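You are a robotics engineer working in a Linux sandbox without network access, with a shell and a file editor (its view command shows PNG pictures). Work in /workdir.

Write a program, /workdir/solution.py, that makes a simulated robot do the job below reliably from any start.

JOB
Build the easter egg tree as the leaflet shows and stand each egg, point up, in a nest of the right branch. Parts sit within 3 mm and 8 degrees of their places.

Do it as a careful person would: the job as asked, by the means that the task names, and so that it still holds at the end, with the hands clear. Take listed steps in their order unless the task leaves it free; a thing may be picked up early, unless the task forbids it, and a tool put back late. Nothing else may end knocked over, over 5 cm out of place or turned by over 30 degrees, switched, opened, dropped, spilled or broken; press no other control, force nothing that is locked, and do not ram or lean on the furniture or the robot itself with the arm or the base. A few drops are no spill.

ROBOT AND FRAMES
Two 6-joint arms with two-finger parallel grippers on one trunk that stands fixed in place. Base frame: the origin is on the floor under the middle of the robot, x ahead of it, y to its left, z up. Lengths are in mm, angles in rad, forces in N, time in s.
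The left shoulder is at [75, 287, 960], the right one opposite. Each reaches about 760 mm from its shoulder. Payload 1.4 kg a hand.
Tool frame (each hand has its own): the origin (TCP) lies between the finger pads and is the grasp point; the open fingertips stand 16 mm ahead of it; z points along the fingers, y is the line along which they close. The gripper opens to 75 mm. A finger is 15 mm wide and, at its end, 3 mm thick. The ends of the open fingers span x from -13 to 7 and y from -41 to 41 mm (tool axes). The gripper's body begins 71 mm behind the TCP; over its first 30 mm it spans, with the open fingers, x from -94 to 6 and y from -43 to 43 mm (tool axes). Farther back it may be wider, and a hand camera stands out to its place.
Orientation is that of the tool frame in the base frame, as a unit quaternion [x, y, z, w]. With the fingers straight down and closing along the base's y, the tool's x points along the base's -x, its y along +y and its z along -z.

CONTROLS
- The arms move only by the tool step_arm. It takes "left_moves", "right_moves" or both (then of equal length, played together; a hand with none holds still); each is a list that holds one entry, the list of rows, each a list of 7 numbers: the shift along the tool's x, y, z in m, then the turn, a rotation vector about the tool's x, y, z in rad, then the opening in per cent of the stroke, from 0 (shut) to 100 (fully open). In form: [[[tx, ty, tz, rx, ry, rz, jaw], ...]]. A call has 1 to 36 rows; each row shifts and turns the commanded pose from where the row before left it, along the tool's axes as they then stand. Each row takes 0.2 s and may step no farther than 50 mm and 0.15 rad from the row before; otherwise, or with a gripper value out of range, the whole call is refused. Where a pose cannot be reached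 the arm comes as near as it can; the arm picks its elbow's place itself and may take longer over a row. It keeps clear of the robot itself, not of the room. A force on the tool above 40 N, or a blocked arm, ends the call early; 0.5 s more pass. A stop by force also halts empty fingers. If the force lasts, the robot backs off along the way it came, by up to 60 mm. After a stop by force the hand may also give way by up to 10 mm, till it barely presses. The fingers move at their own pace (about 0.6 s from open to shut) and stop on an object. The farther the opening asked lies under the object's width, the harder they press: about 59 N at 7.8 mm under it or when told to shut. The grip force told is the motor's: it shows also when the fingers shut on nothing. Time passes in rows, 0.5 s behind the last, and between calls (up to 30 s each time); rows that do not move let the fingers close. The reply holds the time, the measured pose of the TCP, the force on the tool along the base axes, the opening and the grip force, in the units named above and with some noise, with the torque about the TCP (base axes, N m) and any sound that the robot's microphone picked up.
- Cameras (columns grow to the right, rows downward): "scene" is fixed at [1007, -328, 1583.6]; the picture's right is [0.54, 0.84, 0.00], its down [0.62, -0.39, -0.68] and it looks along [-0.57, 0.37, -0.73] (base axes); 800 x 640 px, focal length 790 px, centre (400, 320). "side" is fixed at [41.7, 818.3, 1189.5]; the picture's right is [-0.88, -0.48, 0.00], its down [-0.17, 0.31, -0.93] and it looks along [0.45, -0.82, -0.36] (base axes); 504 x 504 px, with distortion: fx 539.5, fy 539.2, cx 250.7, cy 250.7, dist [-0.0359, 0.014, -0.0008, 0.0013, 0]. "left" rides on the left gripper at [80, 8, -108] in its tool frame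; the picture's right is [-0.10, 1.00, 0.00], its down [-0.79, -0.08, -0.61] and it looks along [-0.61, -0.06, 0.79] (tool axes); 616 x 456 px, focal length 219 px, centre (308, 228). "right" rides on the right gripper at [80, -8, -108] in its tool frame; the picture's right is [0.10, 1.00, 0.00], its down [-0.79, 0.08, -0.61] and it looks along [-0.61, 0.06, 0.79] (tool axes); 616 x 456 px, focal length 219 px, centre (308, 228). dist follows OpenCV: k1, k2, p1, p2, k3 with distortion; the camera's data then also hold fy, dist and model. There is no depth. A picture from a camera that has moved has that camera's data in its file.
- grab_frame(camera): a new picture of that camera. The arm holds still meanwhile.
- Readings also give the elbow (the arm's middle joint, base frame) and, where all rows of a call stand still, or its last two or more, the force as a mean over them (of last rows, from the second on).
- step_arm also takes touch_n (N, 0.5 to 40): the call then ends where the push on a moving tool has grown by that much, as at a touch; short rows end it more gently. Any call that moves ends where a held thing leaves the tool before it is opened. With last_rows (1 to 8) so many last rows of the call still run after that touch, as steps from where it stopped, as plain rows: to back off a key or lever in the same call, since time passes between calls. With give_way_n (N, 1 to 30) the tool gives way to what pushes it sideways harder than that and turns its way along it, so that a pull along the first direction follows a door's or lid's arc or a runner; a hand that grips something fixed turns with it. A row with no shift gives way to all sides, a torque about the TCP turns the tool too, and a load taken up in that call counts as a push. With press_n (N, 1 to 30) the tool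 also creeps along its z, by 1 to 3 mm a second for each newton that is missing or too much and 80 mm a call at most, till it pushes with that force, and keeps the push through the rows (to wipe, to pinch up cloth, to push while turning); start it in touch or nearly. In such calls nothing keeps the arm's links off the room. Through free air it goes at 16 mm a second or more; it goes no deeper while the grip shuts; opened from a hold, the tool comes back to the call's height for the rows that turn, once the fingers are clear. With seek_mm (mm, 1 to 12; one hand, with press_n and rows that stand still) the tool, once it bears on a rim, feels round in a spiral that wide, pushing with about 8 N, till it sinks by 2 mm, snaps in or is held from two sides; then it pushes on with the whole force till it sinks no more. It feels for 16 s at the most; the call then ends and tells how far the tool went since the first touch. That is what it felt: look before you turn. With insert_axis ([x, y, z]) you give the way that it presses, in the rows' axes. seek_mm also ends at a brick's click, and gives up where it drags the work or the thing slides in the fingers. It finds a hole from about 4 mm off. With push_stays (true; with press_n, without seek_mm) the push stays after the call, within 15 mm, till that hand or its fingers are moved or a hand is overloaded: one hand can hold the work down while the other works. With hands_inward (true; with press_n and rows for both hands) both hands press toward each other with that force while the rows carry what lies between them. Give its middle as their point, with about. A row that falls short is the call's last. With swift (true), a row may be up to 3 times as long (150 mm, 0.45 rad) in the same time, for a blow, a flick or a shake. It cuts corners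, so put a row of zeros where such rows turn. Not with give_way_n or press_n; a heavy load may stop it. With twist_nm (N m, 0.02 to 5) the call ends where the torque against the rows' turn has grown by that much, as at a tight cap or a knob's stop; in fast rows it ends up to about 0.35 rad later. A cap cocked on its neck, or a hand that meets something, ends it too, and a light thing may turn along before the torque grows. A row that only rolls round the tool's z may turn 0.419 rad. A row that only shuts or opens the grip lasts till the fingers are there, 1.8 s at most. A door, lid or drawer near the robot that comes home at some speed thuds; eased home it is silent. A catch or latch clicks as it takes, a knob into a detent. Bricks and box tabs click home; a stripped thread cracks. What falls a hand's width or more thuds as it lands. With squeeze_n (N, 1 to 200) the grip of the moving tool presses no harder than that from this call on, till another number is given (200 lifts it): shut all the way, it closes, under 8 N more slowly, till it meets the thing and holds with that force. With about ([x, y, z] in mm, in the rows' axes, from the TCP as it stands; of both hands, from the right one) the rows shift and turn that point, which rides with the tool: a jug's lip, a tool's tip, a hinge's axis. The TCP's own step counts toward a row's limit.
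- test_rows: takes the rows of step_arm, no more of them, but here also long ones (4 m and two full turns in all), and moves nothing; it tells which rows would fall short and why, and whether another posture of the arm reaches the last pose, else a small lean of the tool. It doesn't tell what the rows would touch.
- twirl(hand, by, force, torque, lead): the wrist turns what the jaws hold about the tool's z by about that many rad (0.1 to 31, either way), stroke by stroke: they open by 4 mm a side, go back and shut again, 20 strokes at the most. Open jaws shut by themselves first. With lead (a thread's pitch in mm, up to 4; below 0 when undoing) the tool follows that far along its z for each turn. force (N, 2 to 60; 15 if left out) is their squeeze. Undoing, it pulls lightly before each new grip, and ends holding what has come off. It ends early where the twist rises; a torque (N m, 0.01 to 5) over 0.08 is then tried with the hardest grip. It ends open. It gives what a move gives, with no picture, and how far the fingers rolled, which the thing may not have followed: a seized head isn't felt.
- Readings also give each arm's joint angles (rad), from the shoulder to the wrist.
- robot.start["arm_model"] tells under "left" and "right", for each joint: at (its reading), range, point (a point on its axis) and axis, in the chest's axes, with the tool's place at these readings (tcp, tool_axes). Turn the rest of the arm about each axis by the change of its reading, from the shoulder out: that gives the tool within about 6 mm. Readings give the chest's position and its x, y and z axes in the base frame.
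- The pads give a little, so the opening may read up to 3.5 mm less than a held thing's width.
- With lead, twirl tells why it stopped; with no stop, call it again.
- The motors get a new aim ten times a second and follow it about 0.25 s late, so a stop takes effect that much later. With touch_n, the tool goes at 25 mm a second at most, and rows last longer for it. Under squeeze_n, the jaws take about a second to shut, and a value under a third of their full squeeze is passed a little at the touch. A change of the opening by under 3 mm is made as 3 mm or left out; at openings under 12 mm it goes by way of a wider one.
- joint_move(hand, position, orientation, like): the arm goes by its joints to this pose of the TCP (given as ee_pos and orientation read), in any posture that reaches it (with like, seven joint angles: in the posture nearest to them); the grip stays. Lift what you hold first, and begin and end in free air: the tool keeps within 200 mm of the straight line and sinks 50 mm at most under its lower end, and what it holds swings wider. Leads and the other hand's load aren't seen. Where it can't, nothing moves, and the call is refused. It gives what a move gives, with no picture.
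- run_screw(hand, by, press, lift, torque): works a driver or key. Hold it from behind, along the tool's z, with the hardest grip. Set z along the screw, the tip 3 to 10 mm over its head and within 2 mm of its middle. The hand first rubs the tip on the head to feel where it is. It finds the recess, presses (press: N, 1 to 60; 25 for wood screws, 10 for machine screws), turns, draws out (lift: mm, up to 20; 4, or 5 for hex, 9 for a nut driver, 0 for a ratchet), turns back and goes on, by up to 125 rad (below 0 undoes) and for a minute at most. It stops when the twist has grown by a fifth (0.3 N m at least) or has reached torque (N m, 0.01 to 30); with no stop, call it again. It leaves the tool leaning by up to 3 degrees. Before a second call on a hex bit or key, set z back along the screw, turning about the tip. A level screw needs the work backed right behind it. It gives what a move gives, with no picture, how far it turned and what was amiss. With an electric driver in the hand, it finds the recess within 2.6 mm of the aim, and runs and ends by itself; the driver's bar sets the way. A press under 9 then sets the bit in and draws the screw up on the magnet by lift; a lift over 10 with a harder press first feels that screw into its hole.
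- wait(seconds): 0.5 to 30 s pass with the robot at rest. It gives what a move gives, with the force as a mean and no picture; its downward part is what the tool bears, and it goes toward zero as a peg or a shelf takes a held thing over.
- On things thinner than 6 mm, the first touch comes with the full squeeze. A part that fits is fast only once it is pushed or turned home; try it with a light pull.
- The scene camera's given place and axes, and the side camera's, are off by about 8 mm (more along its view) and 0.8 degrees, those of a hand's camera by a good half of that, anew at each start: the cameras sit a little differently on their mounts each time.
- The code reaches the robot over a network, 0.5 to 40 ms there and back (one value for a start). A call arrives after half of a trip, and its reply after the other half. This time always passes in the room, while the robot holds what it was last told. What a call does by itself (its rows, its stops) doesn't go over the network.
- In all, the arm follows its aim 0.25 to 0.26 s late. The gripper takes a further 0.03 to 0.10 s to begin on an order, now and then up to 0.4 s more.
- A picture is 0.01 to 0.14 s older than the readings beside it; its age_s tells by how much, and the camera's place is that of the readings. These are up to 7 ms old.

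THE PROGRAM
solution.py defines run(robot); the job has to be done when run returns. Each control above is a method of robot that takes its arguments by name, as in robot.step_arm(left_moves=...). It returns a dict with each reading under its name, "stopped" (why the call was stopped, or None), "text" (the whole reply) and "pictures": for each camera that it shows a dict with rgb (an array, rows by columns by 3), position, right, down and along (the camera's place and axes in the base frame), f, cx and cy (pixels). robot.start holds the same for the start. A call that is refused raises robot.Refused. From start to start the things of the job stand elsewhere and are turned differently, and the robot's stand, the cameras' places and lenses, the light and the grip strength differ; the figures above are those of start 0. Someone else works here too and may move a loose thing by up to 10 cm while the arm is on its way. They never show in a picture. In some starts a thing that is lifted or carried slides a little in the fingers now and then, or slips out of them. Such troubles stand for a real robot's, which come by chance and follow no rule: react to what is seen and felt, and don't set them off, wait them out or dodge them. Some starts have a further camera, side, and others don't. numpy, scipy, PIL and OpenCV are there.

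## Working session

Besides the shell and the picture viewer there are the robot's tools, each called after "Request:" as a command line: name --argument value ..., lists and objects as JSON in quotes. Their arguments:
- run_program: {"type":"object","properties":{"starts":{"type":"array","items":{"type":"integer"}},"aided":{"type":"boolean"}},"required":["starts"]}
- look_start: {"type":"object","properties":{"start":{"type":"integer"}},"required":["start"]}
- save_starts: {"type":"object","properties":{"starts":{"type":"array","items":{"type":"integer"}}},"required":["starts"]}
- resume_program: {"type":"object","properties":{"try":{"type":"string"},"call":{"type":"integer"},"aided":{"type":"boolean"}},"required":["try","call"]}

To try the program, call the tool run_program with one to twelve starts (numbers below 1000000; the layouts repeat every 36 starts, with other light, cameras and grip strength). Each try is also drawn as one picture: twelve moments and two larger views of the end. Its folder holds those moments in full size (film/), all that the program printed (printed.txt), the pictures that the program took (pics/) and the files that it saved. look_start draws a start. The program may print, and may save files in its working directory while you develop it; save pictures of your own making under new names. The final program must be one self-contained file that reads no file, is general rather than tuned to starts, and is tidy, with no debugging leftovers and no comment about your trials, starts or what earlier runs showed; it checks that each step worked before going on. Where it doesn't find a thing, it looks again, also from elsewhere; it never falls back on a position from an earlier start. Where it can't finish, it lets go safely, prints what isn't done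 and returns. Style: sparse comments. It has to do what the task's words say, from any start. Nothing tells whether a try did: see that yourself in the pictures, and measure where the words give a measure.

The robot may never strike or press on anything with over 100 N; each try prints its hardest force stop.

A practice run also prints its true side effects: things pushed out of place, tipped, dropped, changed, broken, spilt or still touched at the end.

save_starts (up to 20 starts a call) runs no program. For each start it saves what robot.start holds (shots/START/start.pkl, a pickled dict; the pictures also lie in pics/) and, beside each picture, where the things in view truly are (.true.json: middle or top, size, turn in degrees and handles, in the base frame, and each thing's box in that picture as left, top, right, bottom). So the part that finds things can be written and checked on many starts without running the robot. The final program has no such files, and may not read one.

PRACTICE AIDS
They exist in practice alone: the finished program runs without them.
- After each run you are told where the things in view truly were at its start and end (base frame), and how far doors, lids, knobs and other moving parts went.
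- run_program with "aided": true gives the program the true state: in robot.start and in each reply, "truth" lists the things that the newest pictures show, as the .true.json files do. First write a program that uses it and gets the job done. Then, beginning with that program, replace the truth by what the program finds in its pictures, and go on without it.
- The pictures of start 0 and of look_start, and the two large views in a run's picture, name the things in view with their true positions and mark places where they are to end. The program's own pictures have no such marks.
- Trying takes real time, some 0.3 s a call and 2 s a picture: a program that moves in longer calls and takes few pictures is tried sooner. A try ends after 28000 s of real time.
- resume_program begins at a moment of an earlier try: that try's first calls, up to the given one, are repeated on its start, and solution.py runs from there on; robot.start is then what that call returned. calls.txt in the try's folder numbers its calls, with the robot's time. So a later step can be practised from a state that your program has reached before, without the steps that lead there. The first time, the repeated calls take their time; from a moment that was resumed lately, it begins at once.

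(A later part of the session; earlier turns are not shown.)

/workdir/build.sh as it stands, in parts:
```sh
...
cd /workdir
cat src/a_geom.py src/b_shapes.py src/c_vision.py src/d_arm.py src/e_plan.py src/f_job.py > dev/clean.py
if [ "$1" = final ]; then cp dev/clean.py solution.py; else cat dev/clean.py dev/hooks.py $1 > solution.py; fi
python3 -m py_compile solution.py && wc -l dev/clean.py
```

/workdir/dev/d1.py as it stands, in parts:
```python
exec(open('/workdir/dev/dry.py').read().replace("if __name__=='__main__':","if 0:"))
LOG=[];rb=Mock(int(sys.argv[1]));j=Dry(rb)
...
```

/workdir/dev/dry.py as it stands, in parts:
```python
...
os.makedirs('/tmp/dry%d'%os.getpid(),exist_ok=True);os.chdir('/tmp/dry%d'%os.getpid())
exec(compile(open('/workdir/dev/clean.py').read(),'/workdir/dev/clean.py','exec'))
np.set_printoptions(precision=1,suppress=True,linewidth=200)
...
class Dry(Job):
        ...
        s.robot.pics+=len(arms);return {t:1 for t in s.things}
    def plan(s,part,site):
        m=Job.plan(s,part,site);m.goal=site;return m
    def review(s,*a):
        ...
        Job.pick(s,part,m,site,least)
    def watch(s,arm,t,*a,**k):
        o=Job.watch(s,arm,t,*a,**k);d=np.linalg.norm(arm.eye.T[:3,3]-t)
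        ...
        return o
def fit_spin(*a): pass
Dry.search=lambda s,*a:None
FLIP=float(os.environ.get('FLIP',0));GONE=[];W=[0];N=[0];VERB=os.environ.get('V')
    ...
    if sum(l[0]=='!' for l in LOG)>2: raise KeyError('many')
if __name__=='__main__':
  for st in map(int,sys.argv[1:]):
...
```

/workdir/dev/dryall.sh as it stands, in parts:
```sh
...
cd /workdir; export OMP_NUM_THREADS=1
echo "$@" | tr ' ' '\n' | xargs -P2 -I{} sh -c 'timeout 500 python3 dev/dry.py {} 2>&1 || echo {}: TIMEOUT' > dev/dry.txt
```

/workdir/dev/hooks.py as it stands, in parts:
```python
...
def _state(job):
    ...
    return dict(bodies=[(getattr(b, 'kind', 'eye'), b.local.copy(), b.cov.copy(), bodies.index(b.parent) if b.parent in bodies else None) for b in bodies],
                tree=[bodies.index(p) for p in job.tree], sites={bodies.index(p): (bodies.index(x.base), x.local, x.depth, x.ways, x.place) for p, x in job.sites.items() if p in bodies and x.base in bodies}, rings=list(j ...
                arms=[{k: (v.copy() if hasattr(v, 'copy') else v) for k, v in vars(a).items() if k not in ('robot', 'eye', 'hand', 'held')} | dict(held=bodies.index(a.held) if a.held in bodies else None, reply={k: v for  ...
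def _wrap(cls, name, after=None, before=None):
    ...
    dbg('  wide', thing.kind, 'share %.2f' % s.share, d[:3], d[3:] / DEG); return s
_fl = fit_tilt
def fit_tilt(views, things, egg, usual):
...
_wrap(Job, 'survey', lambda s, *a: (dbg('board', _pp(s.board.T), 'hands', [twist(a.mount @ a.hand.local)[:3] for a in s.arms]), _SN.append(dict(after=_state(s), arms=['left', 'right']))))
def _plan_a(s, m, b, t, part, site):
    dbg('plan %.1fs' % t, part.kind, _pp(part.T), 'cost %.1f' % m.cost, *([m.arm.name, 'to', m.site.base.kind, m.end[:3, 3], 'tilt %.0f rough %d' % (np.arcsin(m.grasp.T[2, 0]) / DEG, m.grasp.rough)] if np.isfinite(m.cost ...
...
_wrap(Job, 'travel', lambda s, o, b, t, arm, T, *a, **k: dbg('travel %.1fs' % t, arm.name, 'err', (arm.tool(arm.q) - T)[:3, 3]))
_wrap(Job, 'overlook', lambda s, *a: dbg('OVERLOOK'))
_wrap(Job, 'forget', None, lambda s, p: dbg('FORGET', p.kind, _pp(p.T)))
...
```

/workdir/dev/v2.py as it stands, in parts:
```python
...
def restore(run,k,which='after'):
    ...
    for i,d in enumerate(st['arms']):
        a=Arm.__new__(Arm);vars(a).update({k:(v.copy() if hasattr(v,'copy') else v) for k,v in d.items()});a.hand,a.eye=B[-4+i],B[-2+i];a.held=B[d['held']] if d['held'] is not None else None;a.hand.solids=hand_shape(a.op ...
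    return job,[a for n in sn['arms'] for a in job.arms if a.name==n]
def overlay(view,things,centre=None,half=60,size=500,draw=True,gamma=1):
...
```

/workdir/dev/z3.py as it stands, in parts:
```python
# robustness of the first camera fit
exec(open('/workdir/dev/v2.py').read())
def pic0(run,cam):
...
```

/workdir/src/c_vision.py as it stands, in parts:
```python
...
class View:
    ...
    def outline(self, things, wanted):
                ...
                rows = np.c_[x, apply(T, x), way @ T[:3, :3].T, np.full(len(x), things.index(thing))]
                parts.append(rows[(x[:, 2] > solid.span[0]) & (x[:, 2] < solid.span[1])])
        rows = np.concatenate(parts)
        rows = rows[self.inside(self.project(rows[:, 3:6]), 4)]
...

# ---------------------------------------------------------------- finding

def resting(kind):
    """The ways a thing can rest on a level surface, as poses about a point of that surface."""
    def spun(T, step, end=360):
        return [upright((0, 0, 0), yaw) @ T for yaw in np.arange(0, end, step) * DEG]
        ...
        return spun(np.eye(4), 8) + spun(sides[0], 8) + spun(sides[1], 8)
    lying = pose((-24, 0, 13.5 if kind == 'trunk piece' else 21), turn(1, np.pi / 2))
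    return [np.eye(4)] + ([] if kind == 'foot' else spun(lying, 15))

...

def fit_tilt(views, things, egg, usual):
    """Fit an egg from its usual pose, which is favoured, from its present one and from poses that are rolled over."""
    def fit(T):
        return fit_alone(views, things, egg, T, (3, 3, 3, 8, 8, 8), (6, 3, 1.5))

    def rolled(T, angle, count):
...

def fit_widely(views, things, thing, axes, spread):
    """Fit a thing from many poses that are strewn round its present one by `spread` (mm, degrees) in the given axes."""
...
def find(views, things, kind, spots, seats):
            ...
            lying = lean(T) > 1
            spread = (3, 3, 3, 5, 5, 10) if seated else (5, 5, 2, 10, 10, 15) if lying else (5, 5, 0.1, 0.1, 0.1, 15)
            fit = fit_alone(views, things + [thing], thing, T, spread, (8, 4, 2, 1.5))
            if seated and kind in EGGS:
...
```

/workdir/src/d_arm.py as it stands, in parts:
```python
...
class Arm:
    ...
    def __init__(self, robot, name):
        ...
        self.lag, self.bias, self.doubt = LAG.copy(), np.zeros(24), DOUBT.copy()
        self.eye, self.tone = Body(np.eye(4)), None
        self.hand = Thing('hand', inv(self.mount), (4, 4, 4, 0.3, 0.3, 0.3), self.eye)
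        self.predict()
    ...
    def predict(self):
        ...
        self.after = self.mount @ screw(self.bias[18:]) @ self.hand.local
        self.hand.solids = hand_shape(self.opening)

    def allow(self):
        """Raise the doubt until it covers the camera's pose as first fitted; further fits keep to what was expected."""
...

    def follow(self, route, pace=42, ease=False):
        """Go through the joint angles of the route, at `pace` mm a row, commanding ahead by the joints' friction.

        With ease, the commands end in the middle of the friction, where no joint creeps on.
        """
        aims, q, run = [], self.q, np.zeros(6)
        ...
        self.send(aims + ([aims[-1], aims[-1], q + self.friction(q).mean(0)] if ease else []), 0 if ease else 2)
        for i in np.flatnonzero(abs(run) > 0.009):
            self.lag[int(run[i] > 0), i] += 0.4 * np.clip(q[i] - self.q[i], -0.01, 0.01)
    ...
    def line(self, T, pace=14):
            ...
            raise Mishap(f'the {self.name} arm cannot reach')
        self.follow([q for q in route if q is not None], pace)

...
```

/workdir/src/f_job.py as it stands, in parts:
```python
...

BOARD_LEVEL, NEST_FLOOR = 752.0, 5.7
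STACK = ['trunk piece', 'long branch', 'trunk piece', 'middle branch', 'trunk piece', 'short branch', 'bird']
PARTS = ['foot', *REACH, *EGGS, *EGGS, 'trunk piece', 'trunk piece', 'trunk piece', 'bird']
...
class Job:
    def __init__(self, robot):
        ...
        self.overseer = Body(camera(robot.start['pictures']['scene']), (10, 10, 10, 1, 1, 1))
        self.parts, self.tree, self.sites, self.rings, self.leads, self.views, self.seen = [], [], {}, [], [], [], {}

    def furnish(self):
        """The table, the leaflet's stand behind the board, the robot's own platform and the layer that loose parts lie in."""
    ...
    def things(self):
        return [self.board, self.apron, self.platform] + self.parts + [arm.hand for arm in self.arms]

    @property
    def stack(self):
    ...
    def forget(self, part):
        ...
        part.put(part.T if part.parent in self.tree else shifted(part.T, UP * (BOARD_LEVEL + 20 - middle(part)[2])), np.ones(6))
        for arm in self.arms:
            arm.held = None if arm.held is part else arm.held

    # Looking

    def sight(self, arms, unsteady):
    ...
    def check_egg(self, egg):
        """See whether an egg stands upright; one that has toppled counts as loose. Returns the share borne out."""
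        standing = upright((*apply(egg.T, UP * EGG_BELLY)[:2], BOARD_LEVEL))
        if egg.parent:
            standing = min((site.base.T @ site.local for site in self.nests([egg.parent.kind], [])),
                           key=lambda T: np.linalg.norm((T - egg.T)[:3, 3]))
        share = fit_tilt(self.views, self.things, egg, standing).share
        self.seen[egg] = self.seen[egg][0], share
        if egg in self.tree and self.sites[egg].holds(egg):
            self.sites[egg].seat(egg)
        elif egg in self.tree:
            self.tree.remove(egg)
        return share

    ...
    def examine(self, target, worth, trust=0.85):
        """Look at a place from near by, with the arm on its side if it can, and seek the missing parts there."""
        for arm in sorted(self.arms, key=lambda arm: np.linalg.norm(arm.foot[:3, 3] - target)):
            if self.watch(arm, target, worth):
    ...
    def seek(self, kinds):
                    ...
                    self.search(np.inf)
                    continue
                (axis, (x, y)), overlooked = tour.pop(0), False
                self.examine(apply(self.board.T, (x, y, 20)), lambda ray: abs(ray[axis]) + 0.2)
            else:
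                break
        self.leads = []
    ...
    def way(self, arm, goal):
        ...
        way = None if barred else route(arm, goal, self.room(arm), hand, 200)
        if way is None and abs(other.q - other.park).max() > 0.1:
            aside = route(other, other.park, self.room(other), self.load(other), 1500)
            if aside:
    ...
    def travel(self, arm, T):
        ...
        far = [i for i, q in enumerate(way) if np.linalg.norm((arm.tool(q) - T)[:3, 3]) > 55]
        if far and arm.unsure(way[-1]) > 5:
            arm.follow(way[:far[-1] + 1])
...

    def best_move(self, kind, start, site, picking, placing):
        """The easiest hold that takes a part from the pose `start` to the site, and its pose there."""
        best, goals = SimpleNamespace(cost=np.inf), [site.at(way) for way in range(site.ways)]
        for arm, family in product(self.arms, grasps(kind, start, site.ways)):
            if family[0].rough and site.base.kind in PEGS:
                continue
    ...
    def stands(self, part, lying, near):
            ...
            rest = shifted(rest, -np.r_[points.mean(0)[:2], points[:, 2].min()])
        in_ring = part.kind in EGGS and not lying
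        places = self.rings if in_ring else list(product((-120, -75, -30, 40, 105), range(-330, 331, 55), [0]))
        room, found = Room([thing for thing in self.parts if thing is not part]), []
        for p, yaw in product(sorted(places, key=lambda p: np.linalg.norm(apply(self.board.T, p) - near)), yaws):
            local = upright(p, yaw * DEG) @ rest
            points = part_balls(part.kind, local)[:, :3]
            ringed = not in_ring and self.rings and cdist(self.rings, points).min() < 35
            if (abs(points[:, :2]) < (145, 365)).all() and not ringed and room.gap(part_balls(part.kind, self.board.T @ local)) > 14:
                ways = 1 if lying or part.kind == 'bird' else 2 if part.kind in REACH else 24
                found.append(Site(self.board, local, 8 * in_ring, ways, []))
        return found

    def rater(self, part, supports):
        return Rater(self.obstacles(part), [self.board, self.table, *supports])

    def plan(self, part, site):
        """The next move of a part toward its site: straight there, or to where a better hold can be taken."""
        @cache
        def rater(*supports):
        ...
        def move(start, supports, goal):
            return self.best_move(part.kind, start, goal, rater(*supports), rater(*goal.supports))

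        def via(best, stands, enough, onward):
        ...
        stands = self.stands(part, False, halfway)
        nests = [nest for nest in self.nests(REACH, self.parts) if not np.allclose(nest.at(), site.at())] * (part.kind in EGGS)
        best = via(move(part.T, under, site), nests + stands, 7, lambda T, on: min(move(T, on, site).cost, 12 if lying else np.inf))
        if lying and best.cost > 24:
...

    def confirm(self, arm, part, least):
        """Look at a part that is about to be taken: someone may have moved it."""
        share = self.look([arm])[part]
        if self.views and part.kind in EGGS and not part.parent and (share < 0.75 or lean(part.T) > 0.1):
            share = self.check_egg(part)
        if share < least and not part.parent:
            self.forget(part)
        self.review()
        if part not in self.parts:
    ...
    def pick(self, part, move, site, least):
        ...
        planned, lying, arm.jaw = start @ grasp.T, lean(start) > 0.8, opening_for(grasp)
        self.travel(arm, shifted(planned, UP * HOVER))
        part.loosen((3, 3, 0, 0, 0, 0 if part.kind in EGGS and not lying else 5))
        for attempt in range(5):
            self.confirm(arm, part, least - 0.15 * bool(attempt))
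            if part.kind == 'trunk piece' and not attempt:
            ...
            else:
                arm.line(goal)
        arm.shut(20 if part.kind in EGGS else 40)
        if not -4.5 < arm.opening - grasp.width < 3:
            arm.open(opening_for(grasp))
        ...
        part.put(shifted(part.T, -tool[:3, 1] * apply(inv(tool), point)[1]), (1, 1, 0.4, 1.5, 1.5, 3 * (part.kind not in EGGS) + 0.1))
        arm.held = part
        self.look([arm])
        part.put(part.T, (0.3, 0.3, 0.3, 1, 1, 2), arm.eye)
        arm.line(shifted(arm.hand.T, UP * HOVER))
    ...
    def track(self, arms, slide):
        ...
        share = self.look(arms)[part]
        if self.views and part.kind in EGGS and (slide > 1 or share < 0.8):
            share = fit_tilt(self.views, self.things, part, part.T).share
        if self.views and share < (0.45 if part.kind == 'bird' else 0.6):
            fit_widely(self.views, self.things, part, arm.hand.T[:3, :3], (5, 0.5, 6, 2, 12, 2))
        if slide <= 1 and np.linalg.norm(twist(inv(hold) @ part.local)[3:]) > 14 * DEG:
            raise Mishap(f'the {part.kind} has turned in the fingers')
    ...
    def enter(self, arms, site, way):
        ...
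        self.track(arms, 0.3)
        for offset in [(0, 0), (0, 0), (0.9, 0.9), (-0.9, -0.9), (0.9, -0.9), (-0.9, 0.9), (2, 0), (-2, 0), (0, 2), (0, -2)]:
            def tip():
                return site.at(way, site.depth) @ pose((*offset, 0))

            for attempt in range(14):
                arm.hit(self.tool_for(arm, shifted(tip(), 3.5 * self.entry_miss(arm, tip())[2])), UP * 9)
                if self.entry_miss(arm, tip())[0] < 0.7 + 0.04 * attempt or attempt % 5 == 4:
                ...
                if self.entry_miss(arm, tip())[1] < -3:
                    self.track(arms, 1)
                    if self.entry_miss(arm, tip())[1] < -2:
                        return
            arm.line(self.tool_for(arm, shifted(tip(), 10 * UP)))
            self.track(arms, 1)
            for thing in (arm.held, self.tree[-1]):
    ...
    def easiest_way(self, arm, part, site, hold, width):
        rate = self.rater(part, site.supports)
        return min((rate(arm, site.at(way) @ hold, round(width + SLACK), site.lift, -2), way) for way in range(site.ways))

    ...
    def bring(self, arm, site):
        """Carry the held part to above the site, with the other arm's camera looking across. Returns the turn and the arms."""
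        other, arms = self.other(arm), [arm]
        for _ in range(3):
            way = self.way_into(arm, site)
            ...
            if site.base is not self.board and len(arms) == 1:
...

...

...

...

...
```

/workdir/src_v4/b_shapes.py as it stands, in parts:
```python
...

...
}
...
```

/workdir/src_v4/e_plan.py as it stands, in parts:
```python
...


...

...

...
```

```bash
cd /workdir; export OMP_NUM_THREADS=1; cat > /tmp/e5.py <<'EOF'
import sys; sys.path.insert(0,'/workdir/dev')
from ed import edit
edit('src/b_shapes.py',
("27.4 - 28 * np.cos(a)), n=20), stuff, (10, 99))]","27.4 - 28 * np.cos(a)), n=20), stuff)]"),
("""FOOT_TOP, TRUNK_TOP, BAR_TOP, NEST_TOP, EGG_BELLY = 26.0, 34.0, 12.0, 17.3, 22.0
""","""BOARD_LEVEL, FOOT_TOP, TRUNK_TOP, BAR_TOP, NEST_TOP, NEST_FLOOR, EGG_BELLY = 752.0, 26.0, 34.0, 12.0, 17.3, 5.7, 22.0
"""),
("""    'bird': bird_shape(),
""","""    'bird': bird_shape(),
    'forearm': [Solid(lathe([(42, -30), (42, 300)], n=8), 'grip', UNSEEN)],
"""))
edit('src/c_vision.py',
("""                parts.append(rows[(x[:, 2] > solid.span[0]) & (x[:, 2] < solid.span[1])])
""","""                ringed = (thing.kind in EGGS) & (rows[:, 5] < BOARD_LEVEL + 10)
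                parts.append(rows[(x[:, 2] > solid.span[0]) & (x[:, 2] < solid.span[1]) & ~ringed])
"""),
("""    lying = pose((-24, 0, 13.5 if kind == 'trunk piece' else 21), turn(1, np.pi / 2))
""","""    lying = pose((-24, 0, 13.5), turn(1, np.pi / 2)) if kind == 'trunk piece' else pose((-21.3, 0, 26), turn(1, 104 * DEG))
"""),
("""def fit_tilt(views, things, egg, usual):
    \"\"\"Fit an egg from its usual pose, which is favoured, from its present one and from poses that are rolled over.\"\"\"
    def fit(T):
        return fit_alone(views, things, egg, T, (3, 3, 3, 8, 8, 8), (6, 3, 1.5))
""","""def fit_tilt(views, things, egg, usual):
    \"\"\"Fit an egg from its usual pose, which is favoured, from its present one and from poses that are rolled over.\"\"\"
    def fit(T):
        return fit_alone(views, things, egg, T, (3, 3, 3, 8, 8, 8), (6, 3, 1.5))
"""),
("""def fit_widely(""","""def fit_lying(views, things, egg):
    \"\"\"Fit a loose egg as lying on its side, pointing any way; if it lay already, that pose is favoured.\"\"\"
    belly = apply(egg.T, UP * EGG_BELLY)
    belly[2] = BOARD_LEVEL - 12 * (belly[2] < BOARD_LEVEL + 14.5)
    poses = [egg.T] * (lean(egg.T) > 1.5) + [shifted(T, belly) for T in resting(egg.kind)[1::2]]
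    fits = [fit_alone(views, things, egg, T, LYING_EGG, (6, 3, 1.5)) for T in poses]
    fits[0].quality += 0.06 * (len(fits) % 2)
    return keep_best(egg, fits)


def fit_slid(views, things, part, way):
    \"\"\"Fit a held part as it is, which is favoured, and as if it had slid along the fingers.\"\"\"
    start = part.T
    fits = [fit_alone(views, things, part, shifted(start, way * far), (2, 2, 2, 1.5, 1.5, 1.5), (5, 2.5, 1.5)) for far in (0, -5, 5, 10, 15, 20)]
    fits[0].quality += 0.05
    return keep_best(part, fits)


def fit_widely("""),
("""            spread = (3, 3, 3, 5, 5, 10) if seated else (5, 5, 2, 10, 10, 15) if lying else (5, 5, 0.1, 0.1, 0.1, 15)
""","""            spread = LYING_EGG if kind in EGGS else (5, 5, 2, 10, 10, 15)
            spread = (3, 3, 3, 5, 5, 10) if seated else spread if lying else (5, 5, 0.1, 0.1, 0.1, 15)
"""),
("""# ---------------------------------------------------------------- finding
""","""# ---------------------------------------------------------------- finding

LYING_EGG = (4, 4, 0.5, 1.5, 1.5, 15)

"""))
edit('src/d_arm.py',
("""        self.eye, self.tone = Body(np.eye(4)), None
""","""        self.eye, self.tone, self.forearm = Body(np.eye(4)), None, Thing('forearm', np.eye(4), np.ones(6))
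"""),
("""        self.hand.solids = hand_shape(self.opening)
""","""        self.hand.solids = hand_shape(self.opening)
        self.forearm.local = self.foot @ pose(links(self.q)[1], turn(2, self.q[0]) @ turn(1, self.q[1] + self.q[2] - BEND))
"""),
("def follow(self, route, pace=42, ease=False):","def follow(self, route, pace=42, ease=False, free=True):"),
("""        With ease, the commands end in the middle of the friction, where no joint creeps on.
""","""        With ease, the commands end in the middle of the friction, where no joint creeps on. A free move shows the friction.
"""),
("np.flatnonzero(abs(run) > 0.009):","np.flatnonzero(free & (abs(run) > 0.009)):"),
("self.follow([q for q in route if q is not None], pace)","self.follow([q for q in route if q is not None], pace, free=False)"))
edit('src/e_plan.py',
("""    return (np.maximum(0.2 - np.minimum(q - LOWEST, HIGHEST - q), 0) ** 2).sum() * 60 + max(load(q)[1] - 1.45, 0) ** 2 * 40
""","""    left = np.minimum(q - LOWEST, HIGHEST - q)
    return ((60 * np.maximum(0.2 - left, 0) ** 2 + 250 * np.maximum(-left, 0)).sum()
            + 40 * max(load(q)[1] - 1.45, 0) ** 2 + 120 * max(0.7 - q[2], 0) ** 2)
"""),
("""    def __init__(self, things, supports):
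        self.room, self.floor, self.known = Room([thing for thing in things if thing not in supports]), Room(supports), {}
""","""    def __init__(self, things, supports, balls):
        self.room, self.floor, self.known = Room([thing for thing in things if thing not in supports], balls), Room(supports), {}
"""),
("""        postures, cost = [arm.joints(shifted(T, UP * up)) for up in (0, lift)], 0
""","""        postures, cost = [arm.joints(shifted(T, UP * up), 0, 0.035 - 0.01 * least) for up in (0, lift)], 0
"""),
("""            if gap < least + 3 or self.floor.gap(balls, 0) < least:
                return np.inf
            cost = max(cost, strain(q) + ((14 - gap) / 4) ** 2 + q[4] ** 2 / 2)
""","""            sunk = -self.floor.gap(balls, 0)
            if gap < least or sunk > 1 - least:
                return np.inf
            cost = max(cost, strain(q) + ((14 - gap) / 4) ** 2 + 6 * max(3 - gap, 0) + 15 * sunk + q[4] ** 2 / 2)
"""))
edit('src/f_job.py',
("BOARD_LEVEL, NEST_FLOOR = 752.0, 5.7\n",""),
("""self.views, self.seen = [], [], {}, [], [], [], {}
""","""self.views, self.seen = [], [], {}, [], [], [], {}
        self.steadier = None
"""),
("""self.parts + [arm.hand for arm in self.arms]

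""","""self.parts + [thing for arm in self.arms for thing in (arm.hand, arm.forearm)]

    @property
    def free_arms(self):
        return [arm for arm in self.arms if arm is not self.steadier]

"""),
("""        standing = upright((*apply(egg.T, UP * EGG_BELLY)[:2], BOARD_LEVEL))
        if egg.parent:
            standing = min((site.base.T @ site.local for site in self.nests([egg.parent.kind], [])),
                           key=lambda T: np.linalg.norm((T - egg.T)[:3, 3]))
        share = fit_tilt(self.views, self.things, egg, standing).share
        self.seen[egg] = self.seen[egg][0], share
""","""        standing = upright((*apply(egg.T, UP * EGG_BELLY)[:2], BOARD_LEVEL))
        if egg.parent:
            standing = min((site.base.T @ site.local for site in self.nests([egg.parent.kind], [])),
                           key=lambda T: np.linalg.norm((T - egg.T)[:3, 3]))
        if egg.parent or lean(egg.T) < 1:
            share = fit_tilt(self.views, self.things, egg, standing).share
        if not egg.parent and lean(egg.T) > 0.8:
            fits = [fit_lying(self.views, self.things, egg), fit_alone(self.views, self.things, egg, standing, (3, 3, 0.5, 1, 1, 1), (6, 3, 1.5))]
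            share = keep_best(egg, fits).share
        self.seen[egg] = self.seen[egg][0], share
"""),
("""        for arm in self.arms:
            arm.learn()
        for body in [self.board] + self.parts[:]:
""","""        for arm in self.arms:
            arm.eye.loosen((2, 2, 2, 0.3, 0.3, 0.3))
            arm.learn()
        for body in [self.board] + self.parts:
"""),
("for arm in sorted(self.arms, key=lambda arm: np.linalg.norm(arm.foot[:3, 3] - target)):","for arm in sorted(self.free_arms, key=lambda arm: np.linalg.norm(arm.foot[:3, 3] - target)):"),
("""        if way is None and abs(other.q - other.park).max() > 0.1:
            aside""","""        if way is None and other is self.steadier:
            way = route(arm, goal, self.room(arm), hand, 1000)
        if way is None and abs(other.q - other.park).max() > 0.1:
            self.relieve()
            aside"""),
("arm.unsure(way[-1]) > 5:","arm.unsure(way[-1]) > 3:"),
("""    def best_move(self, kind, start, site, picking, placing):
        \"\"\"The easiest hold that takes a part from the pose `start` to the site, and its pose there.\"\"\"
        best, goals = SimpleNamespace(cost=np.inf), [site.at(way) for way in range(site.ways)]
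        for arm, family in product(self.arms, grasps(kind, start, site.ways)):
""","""    def best_move(self, kind, start, site, arms, ways, picking, placing):
        \"\"\"The easiest hold that takes a part from the pose `start` to the site, in one of so many turns, and its pose there.\"\"\"
        best, goals = SimpleNamespace(cost=np.inf), [site.at(way) for way in range(0, site.ways, site.ways // ways)]
        for arm, family in product(arms, grasps(kind, start, ways)):
"""),
("""        places = self.rings if in_ring else list(product((-120, -75, -30, 40, 105), range(-330, 331, 55), [0]))
        room, found = Room([thing for thing in self.parts if thing is not part]), []
        for p, yaw in product(sorted(places, key=lambda p: np.linalg.norm(apply(self.board.T, p) - near)), yaws):
            local = upright(p, yaw * DEG) @ rest
            points = part_balls(part.kind, local)[:, :3]
            ringed = not in_ring and self.rings and cdist(self.rings, points).min() < 35
            if (abs(points[:, :2]) < (145, 365)).all() and not ringed and room.gap(part_balls(part.kind, self.board.T @ local)) > 14:
                ways = 1 if lying or part.kind == 'bird' else 2 if part.kind in REACH else 24
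                found.append(Site(self.board, local, 8 * in_ring, ways, []))
        return found

    def rater(self, part, supports):
        return Rater(self.obstacles(part), [self.board, self.table, *supports])

    def plan(self, part, site):
        \"\"\"The next move of a part toward its site: straight there, or to where a better hold can be taken.\"\"\"
""","""        places = [(p, 0) for p in product((-120, -75, -30, 40, 105), range(-330, 331, 55), [0])
                  if np.linalg.norm(apply(self.board.T, p) - self.tree[0].T[:3, 3]) > 165 * (len(self.stack) > 1)]
        places += [(p, 8) for p in self.rings] * (part.kind in EGGS and not lying)
        room, found = Room([thing for thing in self.parts if thing is not part]), []
        for (p, depth), yaw in product(sorted(places, key=lambda p: np.linalg.norm(apply(self.board.T, p[0]) - near) - 99 * p[1]), yaws):
            local = upright(p, yaw * DEG) @ rest
            points = part_balls(part.kind, local)[:, :3]
            ringed = not depth and self.rings and cdist(self.rings, points).min() < 35
            if (abs(points[:, :2]) < (145, 365)).all() and not ringed and room.gap(part_balls(part.kind, self.board.T @ local)) > 14:
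                ways = 1 if lying or part.kind == 'bird' else 2 if part.kind in REACH else 24
                found.append(Site(self.board, local, depth, ways, []))
        return found

    def rater(self, part, supports):
        balls = [arm.balls(arm.q, self.load(arm)) + (0, 0, 0, 15) for arm in self.arms if arm is self.steadier]
        return Rater(self.obstacles(part), [self.board, self.table, *supports], np.reshape(balls, (-1, 4)))

    def plan(self, part, site, finishers):
        \"\"\"The next move of a part toward its site, where one of these arms is to put it: straight there, or to a better hold.\"\"\"
"""),
("        in_ring = part.kind in EGGS and not lying\n",""),
("""            return self.best_move(part.kind, start, goal, rater(*supports), rater(*goal.supports))
""","""            for ways in sorted({min(goal.ways, 24), goal.ways}):
                best = self.best_move(part.kind, start, goal, finishers if goal is site else self.free_arms, ways,
                                      rater(*supports), rater(*goal.supports))
                if best.cost < 6:
                    break
            return best
"""),
("""        nests = [nest for nest in self.nests(REACH, self.parts) if not np.allclose(nest.at(), site.at())] * (part.kind in EGGS)
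        best = via(move(part.T, under, site), nests + stands, 7,""","""        best = via(move(part.T, under, site), stands, 7,"""),
("""        if share < least and not part.parent:
            self.forget(part)
""","""        if not part.parent and (share < least or share < least + 0.15 and likeness(self.views, self.things, part).wrong > 0.25):
            self.forget(part)
"""),
("self.confirm(arm, part, least - 0.15 * bool(attempt))","self.confirm(arm, part, least - 0.1 * bool(attempt))"),
("""            else:
                arm.line(goal)
        arm.shut""","""                continue
            if np.linalg.norm(off[:2]) > 6:
                arm.line(shifted(goal, -UP * off[2]))
            arm.line(goal)
        arm.shut"""),
("""        if self.views and part.kind in EGGS and (slide > 1 or share < 0.8):
            share = fit_tilt(self.views, self.things, part, part.T).share
        if self.views and share < (0.45 if part.kind == 'bird' else 0.6):
            fit_widely(self.views, self.things, part, arm.hand.T[:3, :3], (5, 0.5, 6, 2, 12, 2))
""","""        if not self.views:
            return
        poor = 0.45 if part.kind == 'bird' else 0.6
        if share < poor + 0.15:
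            share = fit_slid(self.views, self.things, part, arm.hand.T[:3, 2]).share
        if part.kind in EGGS and (slide > 1 or share < 0.7):
            share = fit_tilt(self.views, self.things, part, part.T).share
        if share < poor and fit_widely(self.views, self.things, part, arm.hand.T[:3, :3], (5, 0.5, 6, 2, 12, 2)).wrong > 0.35:
            part.local = hold
            raise Mishap(f'the {part.kind} is not in the fingers as it was')
"""),
("""        for offset in [(0, 0), (0, 0), (0.9, 0.9), (-0.9, -0.9), (0.9, -0.9), (-0.9, 0.9), (2, 0), (-2, 0), (0, 2), (0, -2)]:
            def tip():
                return site.at(way, site.depth) @ pose((*offset, 0))

            for attempt in range(14):
""","""        for x, y, yaw in [(0, 0, 0), (0, 0, 0), (0.9, 0.9, 3), (-0.9, -0.9, -3), (0.9, -0.9, -3), (-0.9, 0.9, 3)]:
            def tip():
                return site.at(way, site.depth) @ upright((x, y, 0), yaw * DEG)

            for attempt in range(14):
"""),
("""            self.track(arms, 1)
            for thing in (arm.held, self.tree[-1]):
                if thing.kind in PEGS and self.views:
                    fit_spin(self.views, self.things, thing)
""","""            self.track(arms, 1)
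"""),
("round(width + SLACK), site.lift, -2), way)","round(width + SLACK), site.lift, -3), way)"),
("arms += [other] * self.watch(other,","arms += [other] * (other is self.steadier or self.watch(other,"),
("np.cross(ray, across)), below)","np.cross(ray, across)), below))"),
("""        arm.open(arm.opening + SLACK)
        goal, held, arm.held = site.at(way), part.T, None
""","""        if self.wants_steadying(site):
            self.steadier, arm.held = arm, None
            return part.put(part.T, (1, 1, 1, 2, 2, 3), site.base)
        arm.open(arm.opening + SLACK)
        goal, held, arm.held = site.at(way), part.T, None
"""),
("""        arm.line(shifted(arm.hand.T, UP * site.lift))
        share = self.look(arms)[part]
        if self.views and free and not (part.kind in EGGS and part.parent):
""","""        arm.line(shifted(arm.hand.T, UP * site.lift))
        if site.base.kind in REACH:
            self.relieve()
        share = self.look(arms)[part]
        if self.views and (part.kind in EGGS and not part.parent or free and part.kind not in EGGS):
"""),
("""    def set_down(self, arm):
""","""    def wants_steadying(self, site):
        \"\"\"One egg alone tips one of the longer branches so far that it may topple; it is held until the other is in.\"\"\"
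        if site.base.kind not in ('long branch', 'middle branch'):
            return False
        return any(not np.allclose(nest.local, site.local) for nest in self.nests([site.base.kind], self.parts))

    def relieve(self):
        \"\"\"Let go of the egg that is held in its nest, if there is one.\"\"\"
        arm = self.steadier
        if arm:
            arm.open(arm.opening + SLACK)
            self.steadier = None
            arm.line(shifted(arm.hand.T, UP * 26))
            self.look([arm])

    def shed(self, arm):
        \"\"\"The last resort: open the hand just above a free place, in whatever posture gets there.\"\"\"
        hand, room = self.load(arm), Room([part for part in self.parts if part is not arm.held])
        for stand, tilt, swing in product(self.stands(arm.held, False, arm.held.T[:3, 3]), (-20, -50), range(0, 360, 45)):
            R = downward(swing * DEG, tilt * DEG)
            T = pose(stand.at()[:3, 3] + UP * (4 + (hand[:, 3] - hand[:, :3] @ R[2]).max()), R)
            q = arm.joints(T)
            if not stand.depth and strain(q) < 2 and room.gap(arm.balls(q, hand)) > 20:
                self.travel(arm, T)
                arm.open(STROKE)
                self.forget(arm.held)
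                return arm.line(shifted(T, UP * 50))
        raise Mishap(f'there is no place to put the {arm.held.kind} down')

    def set_down(self, arm):
"""),
("""                return self.put(arm, stand)
        raise Mishap(f'there is no place to put the {arm.held.kind} down')

    def advance(self, kind, site, attempt):
        \"\"\"Make one move toward having a part of this kind in the site.\"\"\"
        arm = self.holder()
        if arm:
            self.track([arm], 1.5)
            return self.put(arm, site) if attempt % 2 and self.way_into(arm, site) is not None else self.set_down(arm)
        if kind""","""                return self.put(arm, stand)
        self.shed(arm)

    def retry(self, arm, site, failures):
        \"\"\"Go on with a part that is still in the hand after so many failures.\"\"\"
        if failures > 3:
            return self.shed(arm)
        self.track([arm], 1.5)
        if failures == 1 and self.way_into(arm, site) is not None:
            return self.put(arm, site)
        self.set_down(arm)

    def choose(self, parts, site):
        \"\"\"A part and its next move. The arm far from the eggs takes the first of a pair, so that the other is free to fetch.\"\"\"
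        def best(arms):
            for part in parts:
                move = self.plan(part, site, arms)
                if move.cost < 25 or move.cost < np.inf and len(arms) == 2:
                    return part, move

        choice = best([self.far_arm(parts)]) if self.wants_steadying(site) else best(self.free_arms) if self.steadier else None
        if not choice:
            self.relieve()
        return choice or best(self.arms)

    def far_arm(self, parts):
        return max(self.arms, key=lambda arm: sum(np.linalg.norm((part.T - arm.foot)[:3, 3]) for part in parts))

    def advance(self, kind, site, attempt):
        \"\"\"Make one move toward having a part of this kind in the site.\"\"\"
        if attempt > 4:
            self.relieve()
        if kind"""),
("""        for part in sorted(parts, key=lambda part: np.linalg.norm((part.T - self.tree[0].T)[:2, 3])):
            move = self.plan(part, site)
            if np.isfinite(move.cost):
                break
        else:
            self.forget(part)
            raise Mishap(f'no hold takes the {kind} to its place')
""","""        choice = self.choose(sorted(parts, key=lambda part: np.linalg.norm((part.T - self.tree[0].T)[:2, 3])), site)
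        if not choice:
            self.forget(parts[0])
            raise Mishap(f'no hold takes the {kind} to its place')
        part, move = choice
"""),
("""        for attempt in range(12):
            try:
                self.advance(kind, site, attempt)
""","""        failures = 0
        for attempt in range(16):
            failures = failures + 1 if self.holder() else 0
            try:
                self.retry(self.holder(), site, failures) if failures else self.advance(kind, site, attempt)
"""),
("""            # The nest that is harder to reach goes first, while the other can still serve for a change of hold.
            supply = np.mean([egg.T[:3, 3] for egg in self.parts if egg.kind == kind] or [UP], 0) * (0, 1, 1)
            for site in sorted(self.nests([branch], self.tree), key=lambda site: -np.linalg.norm(site.at()[:3, 3] - supply)):
                return kind, site
""","""            sites, first = self.nests([branch], self.tree), self.far_arm(self.loose(kind))
            if sites:
                return kind, min(sites, key=lambda site: sum(
                    np.linalg.norm((one.at() - (first if one is site else self.other(first)).foot)[:3, 3]) ** 4 for one in sites))
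"""),
("""        for arm in self.arms:
            try:
                if arm.held:""","""        for arm in self.arms:
            try:
                self.relieve()
                if arm.held:"""))
edit('dev/dry.py',("def plan(s,part,site):\n        m=Job.plan(s,part,site);","def plan(s,part,site,f):\n        m=Job.plan(s,part,site,f);"),
("    def watch(s,arm","    def relieve(s):\n        a=s.steadier\n        if a: LOG.append('PAIR' if not s.wants_steadying(s.sites[s.tree[-1]]) else 'SINGLE')\n        Job.relieve(s)\n    def watch(s,arm"),
("def fit_spin(*a): pass","def fit_spin(*a): pass\nJob.views=[]"))
edit('dev/hooks.py',("def _plan_a(s, m, b, t, part, site):","def _plan_a(s, m, b, t, part, site, f):"),("('robot', 'eye', 'hand', 'held')","('robot', 'eye', 'hand', 'held', 'forearm')"),
("_wrap(Job, 'overlook'","_wrap(Job, 'relieve', None, lambda s: s.steadier and dbg('RELIEVE', s.steadier.name))\n_wrap(Job, 'shed', None, lambda s, a: dbg('SHED'))\n_wrap(Job, 'overlook'"),
("_fl = fit_tilt","""_fsl = fit_slid
def fit_slid(views, things, thing, way):
    T = thing.T; s = _fsl(views, things, thing, way); dbg('  slid', thing.kind, 'share %.2f by %.1f' % (s.share, (thing.T - T)[:3, 3] @ way)); return s
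_fly = fit_lying
def fit_lying(views, things, egg):
    s = _fly(views, things, egg); dbg('  lying', egg.kind, 'share %.2f' % s.share, _pp(egg.T)); return s
_fl = fit_tilt"""),("rings=list(job.rings),","rings=list(job.rings), steadier=job.steadier and job.steadier.name,"))
edit('dev/v2.py',("a.hand.solids=hand_shape(a.opening);","a.hand.solids=hand_shape(a.opening);a.forearm=Thing('forearm',a.foot@pose(links(a.q)[1],turn(2,a.q[0])@turn(1,a.q[1]+a.q[2]-BEND)),np.ones(6));"),
("    return job,[a for n","    job.steadier=next((a for a in job.arms if a.name==st.get('steadier')),None)\n    return job,[a for n"))
EOF
python3 /tmp/e5.py && ./build.sh && python3 - <<'EOF'
exec(open('/workdir/dev/clean.py').read())
T=resting('red egg')[1];P=apply(T,SHAPES['red egg'][0].points);print(P[:,2].min(),apply(T,UP*22),(P.min(0)+P.max(0))/2)
EOF
V=1 dev/dryall.sh 0 1; cat dev/dry.txt
```

```text
1980 dev/clean.py
-1.2935278529955418 [ 0.04650598  0.         20.6777183 ] [ 5.14860512  0.         20.25985442]
0: picks 14 sim 488s pics 205 cpu 80s | trunk l c1 t0 | watch True 333 | long l c1 t-10 | trunk r c1 t-20 | middle l c1 t-10 | trunk r c1 t-30 | short l c1 t-20 | bird r c5* t-10 | bird l c2 t-20 | red l c5 t30 | red r c1 t10 | PAIR | blue l c5 t-55 | blue r c2 t-30 | PAIR | yellow l c4 t-50 | yellow r c1 t-20
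1: picks 16 sim 503s pics 221 cpu 125s | trunk r c1 t-20 | long l c1 t-20 | watch True 300 | trunk r c1 t-20 | middle l c1 t-20 | trunk r c1 t-30 | short l c2 t-40 | bird r c2 t-40 | red r c6* t-20 | red l c2 t-40 | red r c1 t10 | PAIR | blue r c13* t0 | blue r c13* t0 | blue l c10 t-60 | blue r c1 t-20 | PAIR | yellow r c3 t-50 | yellow r c1 t-30
```

```bash
cd /workdir; export OMP_NUM_THREADS=1; cat > /tmp/e6.py <<'EOF'
import sys; sys.path.insert(0,'/workdir/dev')
from ed import edit
edit('src/c_vision.py',("pose((-21.3, 0, 26), turn(1, 104","pose((-21.3, 0, 27), turn(1, 104"))
edit('src/f_job.py',("        self.steadier = None\n        \n","") if 0 else ("        self.steadier = None\n","        self.steadier = self.latest = None\n"),
("""        # What is near the foot goes first: the branches will hang over it.
        choice = self.choose(sorted(parts, key=lambda part: np.linalg.norm((part.T - self.tree[0].T)[:2, 3])), site)
""","""        # A part on its way goes first, then what is near the foot: the branches will hang over it.
        parts.sort(key=lambda part: np.linalg.norm((part.T - self.tree[0].T)[:2, 3]) * (part is not self.latest))
        choice = self.choose(parts, site)
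"""),
("""        part, move = choice
        self.pick(part, move,""","""        self.latest, move = choice
        self.pick(self.latest, move,"""))
EOF
python3 /tmp/e6.py; ./build.sh; V=1 dev/dryall.sh 14 8 19 35 4 18 11 15; sed 's/trunk.*bird/../' dev/dry.txt | cut -c1-330
```

```text
1981 dev/clean.py
8: picks 15 sim 487s pics 214 cpu 78s | .. r c1 t-30 | red r c7* t-20 | red l c3 t-50 | red r c1 t10 | PAIR | blue r c7* t-30 | blue l c3 t-50 | blue r c9 t-50 | PAIR | yellow r c2 t-50 | yellow r c1 t-30
14: picks 17 sim 537s pics 231 cpu 153s | .. r c1 t-40 | red r c6* t0 | red l c3 t-40 | red r c3 t-30 | PAIR | blue r c6* t-10 | blue l c3 t-40 | SINGLE | blue r c20* t-30 | blue r c16 t-70 | yellow r c2 t-50 | yellow r c1 t-30
19: picks 15 sim 489s pics 214 cpu 77s | .. r c1 t-20 | red r c7* t-20 | red l c3 t-50 | red r c1 t10 | PAIR | blue r c7* t-30 | blue l c3 t-50 | blue r c6 t30 | PAIR | yellow r c1 t-20 | yellow r c1 t-20
35: picks 14 sim 499s pics 202 cpu 73s | .. r c2 t-20 | red l c7 t35 | red r c1 t10 | PAIR | blue l c6 t-50 | blue r c1 t-10 | PAIR | yellow r c1 t-20 | yellow r c1 t-20
4: picks 17 sim 545s pics 230 cpu 129s | .. r c3 t-50 | red r c6* t-20 | red l c2 t-40 | red r c4 t-40 | PAIR | blue r c19* t0 | blue l c16 t-70 | blue r c1 t-30 | PAIR | yellow r c6* t-30 | yellow l c2 t-40 | yellow r c1 t-40
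18: picks 15 sim 499s pics 214 cpu 115s | .. r c4 t-60 | red l c7 t-55 | red r c5 t-40 | PAIR | blue r c21* t0 | blue l c17 t-75 | blue r c2 t-40 | PAIR | yellow l c7 t-55 | yellow r c2 t-40
11: picks 13 sim 487s pics 198 cpu 63s | .. l c2 t-40 | red l c4 t10 | watch True 310 | red r c4 t-30 | PAIR | blue l c9 t-50 | blue r c2 t-40 | PAIR | yellow l c2 t-40 | yellow r c2 t-40
15: picks 14 sim 481s pics 201 cpu 47s | .. l c2 t-10 | red l c2 t10 | watch True 349 | red r c2 t-40 | PAIR | blue l c1 t-10 | blue r c3 t-50 | PAIR | yellow l c2 t-30 | yellow r c2 t-30
```

```bash
cd /workdir; export OMP_NUM_THREADS=1; grep -h "plan.*blue" runs/013_start89/log.txt runs/013_start92/log.txt | cut -c1-170; cat > dev/z4.py <<'EOF'
# costs at the far blue nest, by tilt
exec(open('/workdir/dev/dry.py').read().split("if __name__")[0])
for st in map(int,sys.argv[1:]):
    LOG=[];rb=Mock(st);j=Dry(rb);j.survey()
    while j.next_step()[0]!='blue egg':
        k,s=j.next_step();p=j.loose(k)[0];p.put(s.at(),np.ones(6));s.seat(p);j.tree.append(p);j.sites[p]=s
    egg=j.loose('blue egg')[0];site=max(j.nests(['middle branch'],[]),key=lambda s:s.at()[0,3]);rate=j.rater(egg,site.supports);pk=j.rater(egg,[])
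    for arm in j.arms:
        out=[]
        for fam in grasps('blue egg',egg.T,72):
            g=fam[0];t=np.arcsin(g.T[2,0])/DEG
            if t>-30: continue
            c,w=min((rate(arm,site.at(w)@g.T,52,site.lift),w) for w in range(72))
            if c<99:
                q=arm.joints(site.at(w)@g.T,0,1);pc=min(pk(arm,e.T@h.T,60,HOVER) for h in fam for e in j.loose('blue egg'))
                out.append('t%.0f c%.1f q2 %.2f ld%.2f pick %.0f'%(t,c,q[2],load(q)[1],pc))
        sys.stdout.write('%d %s %s: %s\n'%(st,site.at()[:2,3],arm.name,' | '.join(out)))
EOF
python3 dev/z4.py 4 14 18
```

```text
[368 638s] plan 7.6s blue egg [ 545.2 -185.8  752. ] lean 0.0 hd -4.6 cost 10.9 right to middle branch [455.4  60.  864.1] tilt -25 rough 0
[395 694s] plan 9.4s blue egg [407.    2.4 772.6] lean 96.2 hd -49.8 cost 11.6 right to middle branch [456.7  49.1 863.6] tilt 55 rough 0
[434 762s] plan 1.7s blue egg [456.1  49.4 859.8] lean 2.1 hd -169.9 cost 3.8 left to middle branch [624.5  79.9 866.2] tilt -70 rough 0
[463 817s] plan 3.7s blue egg [ 626.3 -184.5  752. ] lean 0.0 hd 6.2 cost 1.1 right to middle branch [458.8  51.5 869.7] tilt -25 rough 0
[353 577s] plan 11.0s blue egg [ 540.7 -144.2  752. ] lean 0.0 hd 1.4 cost 18.1 right to middle branch [454.3 109.1 865.3] tilt -30 rough 0
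[390 644s] plan 1.3s blue egg [448.6 105.8 847.9] lean 17.0 hd -174.5 cost 4.1 left to middle branch [616.  107.8 880.9] tilt -50 rough 0
[395 667s] plan 9.2s blue egg [458.2 102.8 859.1] lean 33.8 hd -179.3 cost 1.1 left to middle branch [618.1 106.7 870.5] tilt -35 rough 0
[399 687s] plan 8.2s blue egg [459.2 100.6 855.6] lean 37.7 hd 173.6 cost 1.3 left to middle branch [619.1 105.2 871.3] tilt -35 rough 0
[402 709s] plan 1.5s blue egg [462.8 121.1 875.8] lean 92.7 hd 165.9 cost 3.7 left to middle branch [618.2 104.7 871.9] tilt -48 rough 0
[407 726s] plan 0.8s blue egg [457.9 105.5 859.2] lean 52.5 hd 151.8 cost 1.9 left to middle branch [619.1 103.2 872.2] tilt -35 rough 0
4 [625.  60.] left: t-90 c8.3 q2 1.03 ld1.68 pick inf | t-85 c7.0 q2 0.89 ld1.63 pick inf | t-80 c10.3 q2 0.60 ld1.57 pick inf | t-75 c10.9 q2 0.83 ld1.55 pick inf | t-70 c12.9 q2 0.64 ld1.53 pick inf
4 [625.  60.] right: t-90 c8.3 q2 0.69 ld1.77 pick inf | t-85 c9.4 q2 0.63 ld1.77 pick inf | t-80 c13.5 q2 0.75 ld1.72 pick inf | t-75 c22.0 q2 0.56 ld1.72 pick inf
14 [625. -40.] left: t-90 c7.8 q2 0.79 ld1.75 pick inf | t-85 c7.9 q2 0.73 ld1.75 pick inf | t-80 c13.0 q2 0.83 ld1.70 pick inf | t-75 c14.1 q2 0.67 ld1.69 pick inf
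14 [625. -40.] right: t-90 c7.8 q2 1.00 ld1.69 pick inf | t-85 c6.9 q2 0.91 ld1.66 pick inf | t-80 c6.8 q2 0.67 ld1.61 pick inf | t-75 c11.1 q2 0.84 ld1.58 pick inf | t-70 c12.7 q2 0.65 ld1.56 pick inf
18 [625. 110.] left: t-90 c13.7 q2 1.20 ld1.62 pick inf | t-85 c12.5 q2 1.09 ld1.58 pick inf | t-80 c10.9 q2 0.90 ld1.51 pick inf | t-75 c11.0 q2 0.71 ld1.47 pick inf
18 [625. 110.] right: t-90 c16.0 q2 0.61 ld1.78 pick inf | t-85 c19.7 q2 0.55 ld1.79 pick inf
```

```bash
cd /workdir; export OMP_NUM_THREADS=1; cat > /tmp/e7.py <<'EOF'
import sys; sys.path.insert(0,'/workdir/dev')
from ed import edit
edit('src/f_job.py',
("""            sites, first = self.nests([branch], self.tree), self.far_arm(self.loose(kind))
            if sites:
                return kind, min(sites, key=lambda site: sum(
                    np.linalg.norm((one.at() - (first if one is site else self.other(first)).foot)[:3, 3]) ** 4 for one in sites))
""","""            sites, fetcher = self.nests([branch], self.tree), self.other(self.far_arm(self.loose(kind)))
            if sites:
                return kind, max(sites, key=lambda site: np.linalg.norm((site.at() - fetcher.foot)[:3, 3]))
"""),
("""    def confirm(self, arm, part, least):
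        \"\"\"Look at a part that is about to be taken: someone may have moved it.\"\"\"
        share = self.look([arm])[part]
""","""    def helpers(self, arm, tool, target):
        \"\"\"The other arm, if its camera can look across this one's at the target while this one goes to the pose `tool`.\"\"\"
        other, across = self.other(arm), unit((target - arm.eye.T[:3, 3]) * (1, 1, 0))
        there = arm.balls(arm.joints(tool, 0, np.inf), self.load(arm))
        return [other] * (other is self.steadier or self.watch(other, target, lambda ray: np.linalg.norm(np.cross(ray, across)), there))

    def confirm(self, arms, part, least):
        \"\"\"Look at a part that is about to be taken: someone may have moved it.\"\"\"
        share = self.look(arms)[part]
"""),
("""        self.travel(arm, shifted(planned, UP * HOVER))
""","""        self.travel(arm, shifted(planned, UP * HOVER))
        low = (planned @ arm.mount)[2, 3] < planned[2, 3] - 10
        arms = [arm] + (self.helpers(arm, planned, middle(part)) if low else [])
"""),
("self.confirm(arm, part, least -","self.confirm(arms, part, least -"),
("""        arm.held = part
        self.look([arm])
""","""        arm.held = part
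        self.look(arms)
"""),
("""        other, arms = self.other(arm), [arm]
        for _ in range(3):""","""        arms = [arm]
        for _ in range(3):"""),
("""                target = site.at(way, site.depth)[:3, 3]
                across, below = unit((target - arm.eye.T[:3, 3]) * (1, 1, 0)), arm.balls(arm.joints(tool, 0, np.inf), self.load(arm))
                arms += [other] * (other is self.steadier or self.watch(other, target, lambda ray: np.linalg.norm(np.cross(ray, across)), below))
""","""                arms += self.helpers(arm, tool, site.at(way, site.depth)[:3, 3])
"""))
EOF
python3 /tmp/e7.py; ./build.sh; V=1 dev/dryall.sh 14 8 19 35 1 13 3 7; sed 's/trunk.*bird/../' dev/dry.txt | cut -c1-330
```

```text
1986 dev/clean.py
8: picks 15 sim 494s pics 214 cpu 123s | .. r c1 t-30 | red r c7* t-20 | red l c3 t-50 | red r c1 t10 | PAIR | blue r c17* t-10 | blue l c14 t-55 | blue r c1 t-20 | PAIR | yellow r c2 t-50 | yellow r c1 t-30
19: picks 15 sim 481s pics 213 cpu 87s | .. r c1 t-20 | red r c7* t-20 | red l c3 t-50 | red r c1 t10 | PAIR | blue r c10* t-10 | blue l c7 t-55 | blue r c1 t-20 | PAIR | yellow r c1 t-20 | yellow r c1 t-20
14: picks 16 sim 513s pics 225 cpu 265s | .. r c1 t-40 | red r c6* t0 | red l c3 t-40 | red r c3 t-30 | PAIR | blue r c20* t-20 | blue r c17 t-70 | SINGLE | blue r c1 t-30 | yellow r c2 t-50 | yellow r c1 t-30
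35: picks 14 sim 499s pics 202 cpu 70s | .. r c2 t-20 | red l c7 t35 | red r c1 t10 | PAIR | blue l c6 t-50 | blue r c1 t-10 | PAIR | yellow r c1 t-20 | yellow r c1 t-20
13: picks 15 sim 502s pics 212 cpu 72s | .. r c3 t-30 | red r c6* t-20 | red l c3 t-40 | red r c1 t10 | PAIR | blue l c6 t-55 | blue r c1 t-20 | PAIR | yellow r c3 t-50 | yellow r c1 t-20 | watch True 302
1: picks 15 sim 486s pics 216 cpu 105s | .. r c2 t-40 | red r c6* t-20 | red l c2 t-40 | red r c1 t10 | PAIR | blue r c13* t0 | blue l c10 t-60 | blue r c1 t-20 | PAIR | yellow r c3 t-50 | yellow r c1 t-30
3: picks 13 sim 478s pics 203 cpu 79s | .. r c4 t-60 | red l c5 t20 | red r c3 t20 | PAIR | blue l c9 t-50 | watch True 309 | blue r c2 t-30 | PAIR | yellow l c3 t-50 | yellow r c2 t-40
7: picks 15 sim 478s pics 212 cpu 79s | .. r c2 t-50 | red r c6* t-20 | red l c2 t-40 | red r c2 t20 | PAIR | blue l c9 t-50 | blue r c1 t-30 | PAIR | yellow r c7 t-55 | yellow r c1 t-30
```

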